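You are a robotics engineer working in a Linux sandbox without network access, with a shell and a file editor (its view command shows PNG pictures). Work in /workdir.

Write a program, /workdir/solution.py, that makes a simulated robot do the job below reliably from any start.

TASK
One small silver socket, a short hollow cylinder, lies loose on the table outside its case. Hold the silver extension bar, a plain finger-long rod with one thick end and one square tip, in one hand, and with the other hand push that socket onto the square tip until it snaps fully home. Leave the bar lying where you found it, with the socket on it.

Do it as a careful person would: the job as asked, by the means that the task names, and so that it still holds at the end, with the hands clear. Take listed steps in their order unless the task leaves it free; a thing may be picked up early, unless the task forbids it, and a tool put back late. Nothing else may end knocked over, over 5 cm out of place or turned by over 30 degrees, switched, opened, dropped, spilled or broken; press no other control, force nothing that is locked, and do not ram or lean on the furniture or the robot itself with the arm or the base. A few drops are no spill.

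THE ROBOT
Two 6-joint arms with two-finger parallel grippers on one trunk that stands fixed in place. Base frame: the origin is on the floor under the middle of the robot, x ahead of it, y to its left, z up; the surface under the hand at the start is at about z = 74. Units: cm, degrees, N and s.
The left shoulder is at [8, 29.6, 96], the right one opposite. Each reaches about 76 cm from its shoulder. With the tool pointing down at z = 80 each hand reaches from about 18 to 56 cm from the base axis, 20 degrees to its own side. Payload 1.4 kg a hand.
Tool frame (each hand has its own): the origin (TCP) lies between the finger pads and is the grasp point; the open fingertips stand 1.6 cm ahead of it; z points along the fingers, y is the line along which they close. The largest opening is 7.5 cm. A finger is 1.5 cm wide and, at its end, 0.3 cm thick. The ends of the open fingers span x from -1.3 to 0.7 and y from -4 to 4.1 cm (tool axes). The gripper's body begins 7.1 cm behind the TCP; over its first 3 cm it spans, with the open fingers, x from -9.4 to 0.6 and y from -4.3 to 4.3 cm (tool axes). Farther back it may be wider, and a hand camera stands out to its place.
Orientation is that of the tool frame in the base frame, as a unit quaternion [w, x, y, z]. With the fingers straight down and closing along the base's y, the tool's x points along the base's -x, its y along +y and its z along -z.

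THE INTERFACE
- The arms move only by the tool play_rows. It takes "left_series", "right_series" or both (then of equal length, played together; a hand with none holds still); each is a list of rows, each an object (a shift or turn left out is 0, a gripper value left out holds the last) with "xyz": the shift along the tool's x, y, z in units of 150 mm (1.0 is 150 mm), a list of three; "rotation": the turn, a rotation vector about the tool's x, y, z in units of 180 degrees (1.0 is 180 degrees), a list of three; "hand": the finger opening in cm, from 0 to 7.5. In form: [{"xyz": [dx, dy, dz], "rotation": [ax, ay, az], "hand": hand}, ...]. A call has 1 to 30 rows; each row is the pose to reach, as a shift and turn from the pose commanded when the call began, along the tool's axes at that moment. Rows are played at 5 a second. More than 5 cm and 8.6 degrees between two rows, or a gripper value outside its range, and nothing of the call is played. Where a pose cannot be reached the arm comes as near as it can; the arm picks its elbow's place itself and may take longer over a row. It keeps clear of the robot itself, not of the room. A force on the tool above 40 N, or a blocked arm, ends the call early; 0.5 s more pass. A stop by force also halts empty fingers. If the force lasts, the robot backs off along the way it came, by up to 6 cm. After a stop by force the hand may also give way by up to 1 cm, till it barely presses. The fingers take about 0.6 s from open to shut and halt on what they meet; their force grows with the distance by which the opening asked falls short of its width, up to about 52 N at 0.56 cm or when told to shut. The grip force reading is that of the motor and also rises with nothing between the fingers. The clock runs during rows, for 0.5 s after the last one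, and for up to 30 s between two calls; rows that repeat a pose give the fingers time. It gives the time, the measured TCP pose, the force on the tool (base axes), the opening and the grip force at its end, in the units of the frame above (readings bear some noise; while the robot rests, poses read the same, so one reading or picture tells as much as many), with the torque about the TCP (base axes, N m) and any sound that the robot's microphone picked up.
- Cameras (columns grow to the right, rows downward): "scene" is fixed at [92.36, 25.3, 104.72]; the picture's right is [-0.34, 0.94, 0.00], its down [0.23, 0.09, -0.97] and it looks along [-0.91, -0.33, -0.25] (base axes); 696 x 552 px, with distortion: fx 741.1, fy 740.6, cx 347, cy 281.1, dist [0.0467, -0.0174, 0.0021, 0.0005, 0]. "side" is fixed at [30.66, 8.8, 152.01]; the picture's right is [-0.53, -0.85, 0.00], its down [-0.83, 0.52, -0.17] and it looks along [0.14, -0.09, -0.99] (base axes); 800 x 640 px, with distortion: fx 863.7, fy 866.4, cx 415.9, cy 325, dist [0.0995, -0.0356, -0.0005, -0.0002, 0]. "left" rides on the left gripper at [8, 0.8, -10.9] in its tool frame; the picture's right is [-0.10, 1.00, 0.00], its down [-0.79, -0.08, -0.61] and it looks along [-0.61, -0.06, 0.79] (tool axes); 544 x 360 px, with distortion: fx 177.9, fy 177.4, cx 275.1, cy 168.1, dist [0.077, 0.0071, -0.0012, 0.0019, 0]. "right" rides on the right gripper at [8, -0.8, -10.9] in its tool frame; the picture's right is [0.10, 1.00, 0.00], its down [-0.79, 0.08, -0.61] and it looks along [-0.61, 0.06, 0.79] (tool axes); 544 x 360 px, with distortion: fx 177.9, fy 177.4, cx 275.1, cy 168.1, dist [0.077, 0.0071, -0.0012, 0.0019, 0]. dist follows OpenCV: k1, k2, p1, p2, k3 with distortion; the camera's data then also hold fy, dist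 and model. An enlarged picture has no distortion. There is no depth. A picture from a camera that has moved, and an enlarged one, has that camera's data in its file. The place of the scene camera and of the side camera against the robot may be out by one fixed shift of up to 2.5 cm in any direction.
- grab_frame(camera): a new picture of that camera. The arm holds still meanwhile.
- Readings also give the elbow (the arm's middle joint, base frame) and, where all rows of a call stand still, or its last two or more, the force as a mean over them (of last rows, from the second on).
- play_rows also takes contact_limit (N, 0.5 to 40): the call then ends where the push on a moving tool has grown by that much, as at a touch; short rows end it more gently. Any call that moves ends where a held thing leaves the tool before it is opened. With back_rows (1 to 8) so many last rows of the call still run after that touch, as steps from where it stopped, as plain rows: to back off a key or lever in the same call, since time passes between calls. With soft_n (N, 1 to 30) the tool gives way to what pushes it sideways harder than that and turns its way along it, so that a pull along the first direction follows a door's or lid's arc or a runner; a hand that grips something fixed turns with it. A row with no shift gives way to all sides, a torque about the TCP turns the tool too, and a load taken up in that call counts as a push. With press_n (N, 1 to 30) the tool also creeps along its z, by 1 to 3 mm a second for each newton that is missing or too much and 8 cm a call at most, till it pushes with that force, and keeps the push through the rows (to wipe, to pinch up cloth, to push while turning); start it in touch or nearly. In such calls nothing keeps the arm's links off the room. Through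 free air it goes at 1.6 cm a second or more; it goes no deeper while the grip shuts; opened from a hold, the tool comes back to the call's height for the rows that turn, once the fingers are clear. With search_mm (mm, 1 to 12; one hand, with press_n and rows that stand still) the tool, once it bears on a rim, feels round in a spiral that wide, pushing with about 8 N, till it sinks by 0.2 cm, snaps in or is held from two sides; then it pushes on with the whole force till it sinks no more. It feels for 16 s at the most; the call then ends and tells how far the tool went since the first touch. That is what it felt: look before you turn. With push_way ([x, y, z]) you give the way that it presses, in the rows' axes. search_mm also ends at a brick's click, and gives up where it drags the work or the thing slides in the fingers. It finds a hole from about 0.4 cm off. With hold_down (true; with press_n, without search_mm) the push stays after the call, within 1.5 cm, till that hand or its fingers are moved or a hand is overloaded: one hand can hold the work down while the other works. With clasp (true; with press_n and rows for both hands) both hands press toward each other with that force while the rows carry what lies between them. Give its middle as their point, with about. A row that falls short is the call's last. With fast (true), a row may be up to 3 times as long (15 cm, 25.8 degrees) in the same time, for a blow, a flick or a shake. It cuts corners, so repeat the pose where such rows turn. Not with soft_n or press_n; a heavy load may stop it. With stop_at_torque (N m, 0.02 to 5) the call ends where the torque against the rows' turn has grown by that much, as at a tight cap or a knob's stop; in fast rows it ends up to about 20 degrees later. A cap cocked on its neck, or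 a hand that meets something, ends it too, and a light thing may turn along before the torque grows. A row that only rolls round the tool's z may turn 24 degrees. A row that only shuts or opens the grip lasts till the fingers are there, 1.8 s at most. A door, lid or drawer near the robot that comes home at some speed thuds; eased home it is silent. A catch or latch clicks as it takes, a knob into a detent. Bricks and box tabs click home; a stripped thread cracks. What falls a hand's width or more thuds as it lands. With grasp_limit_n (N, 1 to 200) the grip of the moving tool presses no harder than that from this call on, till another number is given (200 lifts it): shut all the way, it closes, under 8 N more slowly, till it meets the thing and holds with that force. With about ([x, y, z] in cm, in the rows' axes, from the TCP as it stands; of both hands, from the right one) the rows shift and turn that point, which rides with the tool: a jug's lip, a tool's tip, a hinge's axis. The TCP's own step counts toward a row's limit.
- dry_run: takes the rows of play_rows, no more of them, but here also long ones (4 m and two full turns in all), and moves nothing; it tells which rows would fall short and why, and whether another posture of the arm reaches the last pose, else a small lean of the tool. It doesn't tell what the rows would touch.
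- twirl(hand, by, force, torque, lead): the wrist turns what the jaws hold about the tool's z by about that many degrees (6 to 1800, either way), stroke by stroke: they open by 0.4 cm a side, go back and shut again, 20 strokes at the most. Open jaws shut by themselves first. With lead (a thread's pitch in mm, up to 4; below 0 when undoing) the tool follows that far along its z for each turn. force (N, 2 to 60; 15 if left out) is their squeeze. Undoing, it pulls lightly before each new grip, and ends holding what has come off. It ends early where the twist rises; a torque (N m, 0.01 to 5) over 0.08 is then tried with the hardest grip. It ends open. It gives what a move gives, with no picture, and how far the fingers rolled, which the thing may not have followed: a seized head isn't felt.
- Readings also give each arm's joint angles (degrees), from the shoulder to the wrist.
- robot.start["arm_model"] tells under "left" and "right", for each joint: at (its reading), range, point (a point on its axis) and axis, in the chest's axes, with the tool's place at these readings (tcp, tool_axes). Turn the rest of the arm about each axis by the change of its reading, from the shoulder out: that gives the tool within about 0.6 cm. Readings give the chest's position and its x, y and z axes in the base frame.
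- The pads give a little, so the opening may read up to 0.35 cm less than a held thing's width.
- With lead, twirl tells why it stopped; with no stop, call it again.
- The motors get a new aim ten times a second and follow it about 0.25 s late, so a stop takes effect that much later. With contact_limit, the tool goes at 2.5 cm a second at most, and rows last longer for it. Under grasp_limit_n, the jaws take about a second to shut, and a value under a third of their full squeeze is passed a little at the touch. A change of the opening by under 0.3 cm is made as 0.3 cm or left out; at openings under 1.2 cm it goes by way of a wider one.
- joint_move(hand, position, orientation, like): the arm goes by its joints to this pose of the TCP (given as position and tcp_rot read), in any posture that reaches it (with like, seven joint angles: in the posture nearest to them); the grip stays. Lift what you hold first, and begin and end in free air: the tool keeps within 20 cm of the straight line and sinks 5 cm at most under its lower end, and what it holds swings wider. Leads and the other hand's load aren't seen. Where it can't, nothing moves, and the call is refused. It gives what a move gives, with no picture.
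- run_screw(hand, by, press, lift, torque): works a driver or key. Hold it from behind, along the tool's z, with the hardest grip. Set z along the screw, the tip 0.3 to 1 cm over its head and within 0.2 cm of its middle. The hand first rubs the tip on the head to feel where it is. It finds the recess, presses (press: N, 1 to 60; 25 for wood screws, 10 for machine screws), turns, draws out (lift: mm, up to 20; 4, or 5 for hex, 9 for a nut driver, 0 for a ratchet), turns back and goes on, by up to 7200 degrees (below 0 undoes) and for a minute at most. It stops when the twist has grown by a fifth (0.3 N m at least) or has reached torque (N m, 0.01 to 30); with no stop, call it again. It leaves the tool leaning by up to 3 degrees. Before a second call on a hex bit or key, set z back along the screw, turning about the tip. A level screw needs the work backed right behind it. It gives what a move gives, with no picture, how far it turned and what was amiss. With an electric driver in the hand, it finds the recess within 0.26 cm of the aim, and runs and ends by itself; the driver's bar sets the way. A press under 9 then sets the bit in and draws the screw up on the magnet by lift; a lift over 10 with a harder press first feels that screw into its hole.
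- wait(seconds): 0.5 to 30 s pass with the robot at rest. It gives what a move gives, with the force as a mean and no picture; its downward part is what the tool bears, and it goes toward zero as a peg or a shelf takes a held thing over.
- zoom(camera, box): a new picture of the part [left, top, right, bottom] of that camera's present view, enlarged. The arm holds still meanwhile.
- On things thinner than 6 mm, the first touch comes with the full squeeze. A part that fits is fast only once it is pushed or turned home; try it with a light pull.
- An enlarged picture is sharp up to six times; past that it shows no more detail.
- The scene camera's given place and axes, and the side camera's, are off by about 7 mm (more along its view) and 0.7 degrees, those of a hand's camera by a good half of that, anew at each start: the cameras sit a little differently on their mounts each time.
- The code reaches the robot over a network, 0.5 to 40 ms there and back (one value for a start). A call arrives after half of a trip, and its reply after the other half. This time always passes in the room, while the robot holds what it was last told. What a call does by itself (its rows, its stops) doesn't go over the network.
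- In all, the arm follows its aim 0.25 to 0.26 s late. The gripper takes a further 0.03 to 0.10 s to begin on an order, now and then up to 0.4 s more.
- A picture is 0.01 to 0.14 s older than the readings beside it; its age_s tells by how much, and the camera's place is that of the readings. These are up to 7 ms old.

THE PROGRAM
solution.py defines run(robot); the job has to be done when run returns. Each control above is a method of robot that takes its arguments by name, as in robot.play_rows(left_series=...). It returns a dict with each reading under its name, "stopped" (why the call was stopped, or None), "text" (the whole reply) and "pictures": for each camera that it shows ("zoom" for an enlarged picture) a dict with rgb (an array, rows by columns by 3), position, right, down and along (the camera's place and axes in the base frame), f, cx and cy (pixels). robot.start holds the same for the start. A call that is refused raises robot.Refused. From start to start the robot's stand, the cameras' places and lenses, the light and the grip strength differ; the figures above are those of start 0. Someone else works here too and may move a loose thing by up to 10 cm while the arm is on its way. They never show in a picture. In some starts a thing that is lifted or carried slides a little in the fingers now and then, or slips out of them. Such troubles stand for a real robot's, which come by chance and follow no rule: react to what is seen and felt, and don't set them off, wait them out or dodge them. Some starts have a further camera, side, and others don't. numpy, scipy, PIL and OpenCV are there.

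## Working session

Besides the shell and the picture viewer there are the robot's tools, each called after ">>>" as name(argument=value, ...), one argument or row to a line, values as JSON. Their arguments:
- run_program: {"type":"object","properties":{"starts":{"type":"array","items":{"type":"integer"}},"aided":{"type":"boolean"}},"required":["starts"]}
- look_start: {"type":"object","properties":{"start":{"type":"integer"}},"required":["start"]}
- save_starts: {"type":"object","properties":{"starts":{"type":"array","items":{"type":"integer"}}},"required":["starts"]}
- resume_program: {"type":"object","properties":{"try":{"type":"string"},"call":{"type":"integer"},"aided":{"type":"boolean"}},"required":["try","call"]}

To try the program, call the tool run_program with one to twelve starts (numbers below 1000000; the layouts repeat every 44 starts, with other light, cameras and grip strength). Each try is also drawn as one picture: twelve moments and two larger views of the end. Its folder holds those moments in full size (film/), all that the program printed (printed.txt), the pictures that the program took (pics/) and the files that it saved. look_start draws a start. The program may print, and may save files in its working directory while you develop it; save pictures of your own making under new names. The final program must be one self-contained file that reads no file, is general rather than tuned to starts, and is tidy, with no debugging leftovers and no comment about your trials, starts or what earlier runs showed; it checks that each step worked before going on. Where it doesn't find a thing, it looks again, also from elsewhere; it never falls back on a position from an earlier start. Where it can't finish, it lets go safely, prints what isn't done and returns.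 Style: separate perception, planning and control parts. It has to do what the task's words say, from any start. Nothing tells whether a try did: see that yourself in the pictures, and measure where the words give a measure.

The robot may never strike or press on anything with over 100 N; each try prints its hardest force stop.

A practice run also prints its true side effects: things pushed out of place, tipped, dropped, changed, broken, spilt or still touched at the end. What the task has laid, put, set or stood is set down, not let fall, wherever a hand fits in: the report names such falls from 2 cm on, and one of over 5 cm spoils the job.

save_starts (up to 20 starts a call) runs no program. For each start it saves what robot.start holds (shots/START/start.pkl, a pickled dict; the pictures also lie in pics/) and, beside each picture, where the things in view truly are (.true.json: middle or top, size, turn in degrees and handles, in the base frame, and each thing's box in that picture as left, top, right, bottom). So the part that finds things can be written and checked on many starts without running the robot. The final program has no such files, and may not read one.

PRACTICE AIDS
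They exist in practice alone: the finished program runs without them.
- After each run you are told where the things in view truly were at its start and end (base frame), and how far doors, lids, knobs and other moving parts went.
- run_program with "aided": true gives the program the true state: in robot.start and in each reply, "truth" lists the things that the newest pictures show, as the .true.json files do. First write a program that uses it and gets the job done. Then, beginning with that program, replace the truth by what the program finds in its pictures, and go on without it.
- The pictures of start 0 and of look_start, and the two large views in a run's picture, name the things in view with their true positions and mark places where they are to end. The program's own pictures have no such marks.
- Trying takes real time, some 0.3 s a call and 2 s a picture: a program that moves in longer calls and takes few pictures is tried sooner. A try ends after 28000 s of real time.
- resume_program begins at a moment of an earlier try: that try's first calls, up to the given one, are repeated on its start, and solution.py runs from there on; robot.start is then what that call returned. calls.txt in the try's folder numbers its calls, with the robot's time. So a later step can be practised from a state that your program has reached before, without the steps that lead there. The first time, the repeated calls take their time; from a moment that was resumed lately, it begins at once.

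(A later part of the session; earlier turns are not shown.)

View /tmp/b.png

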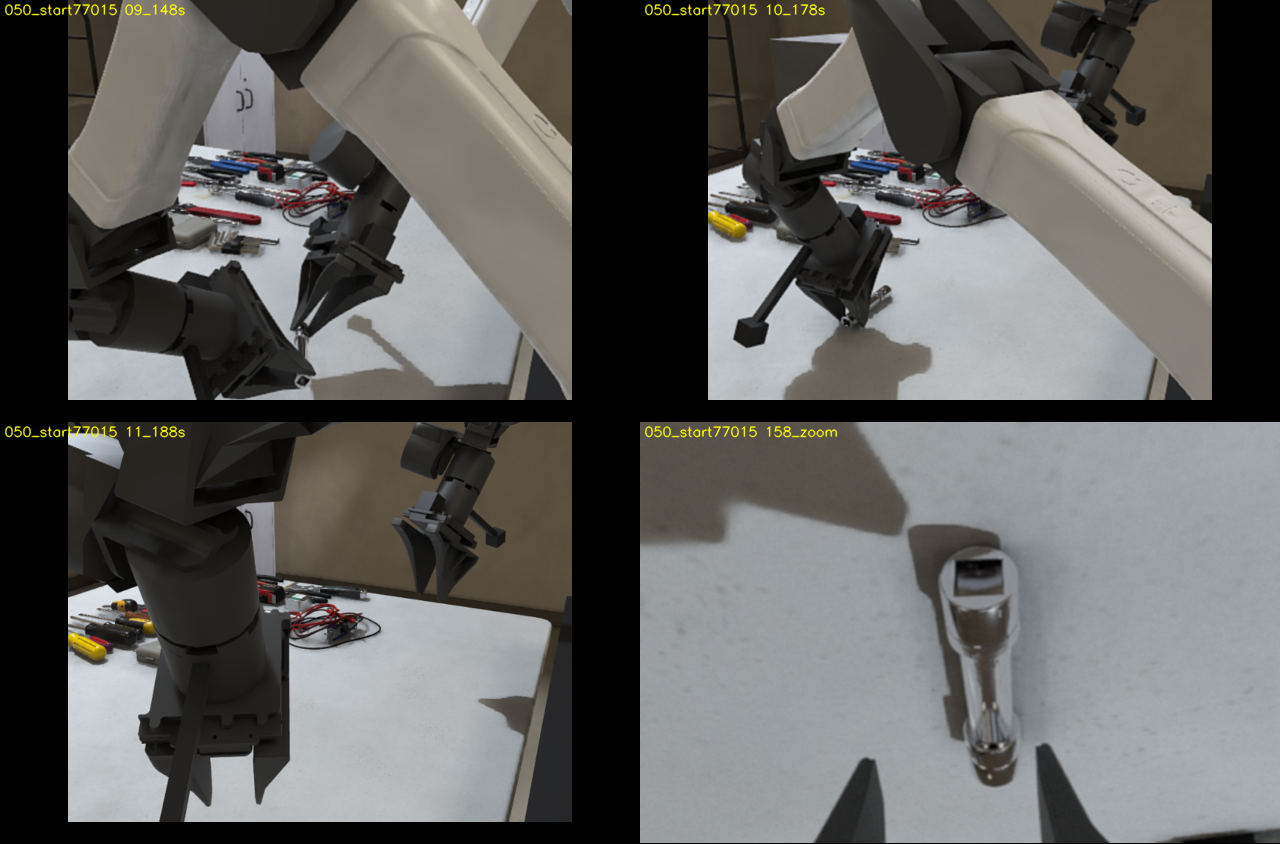

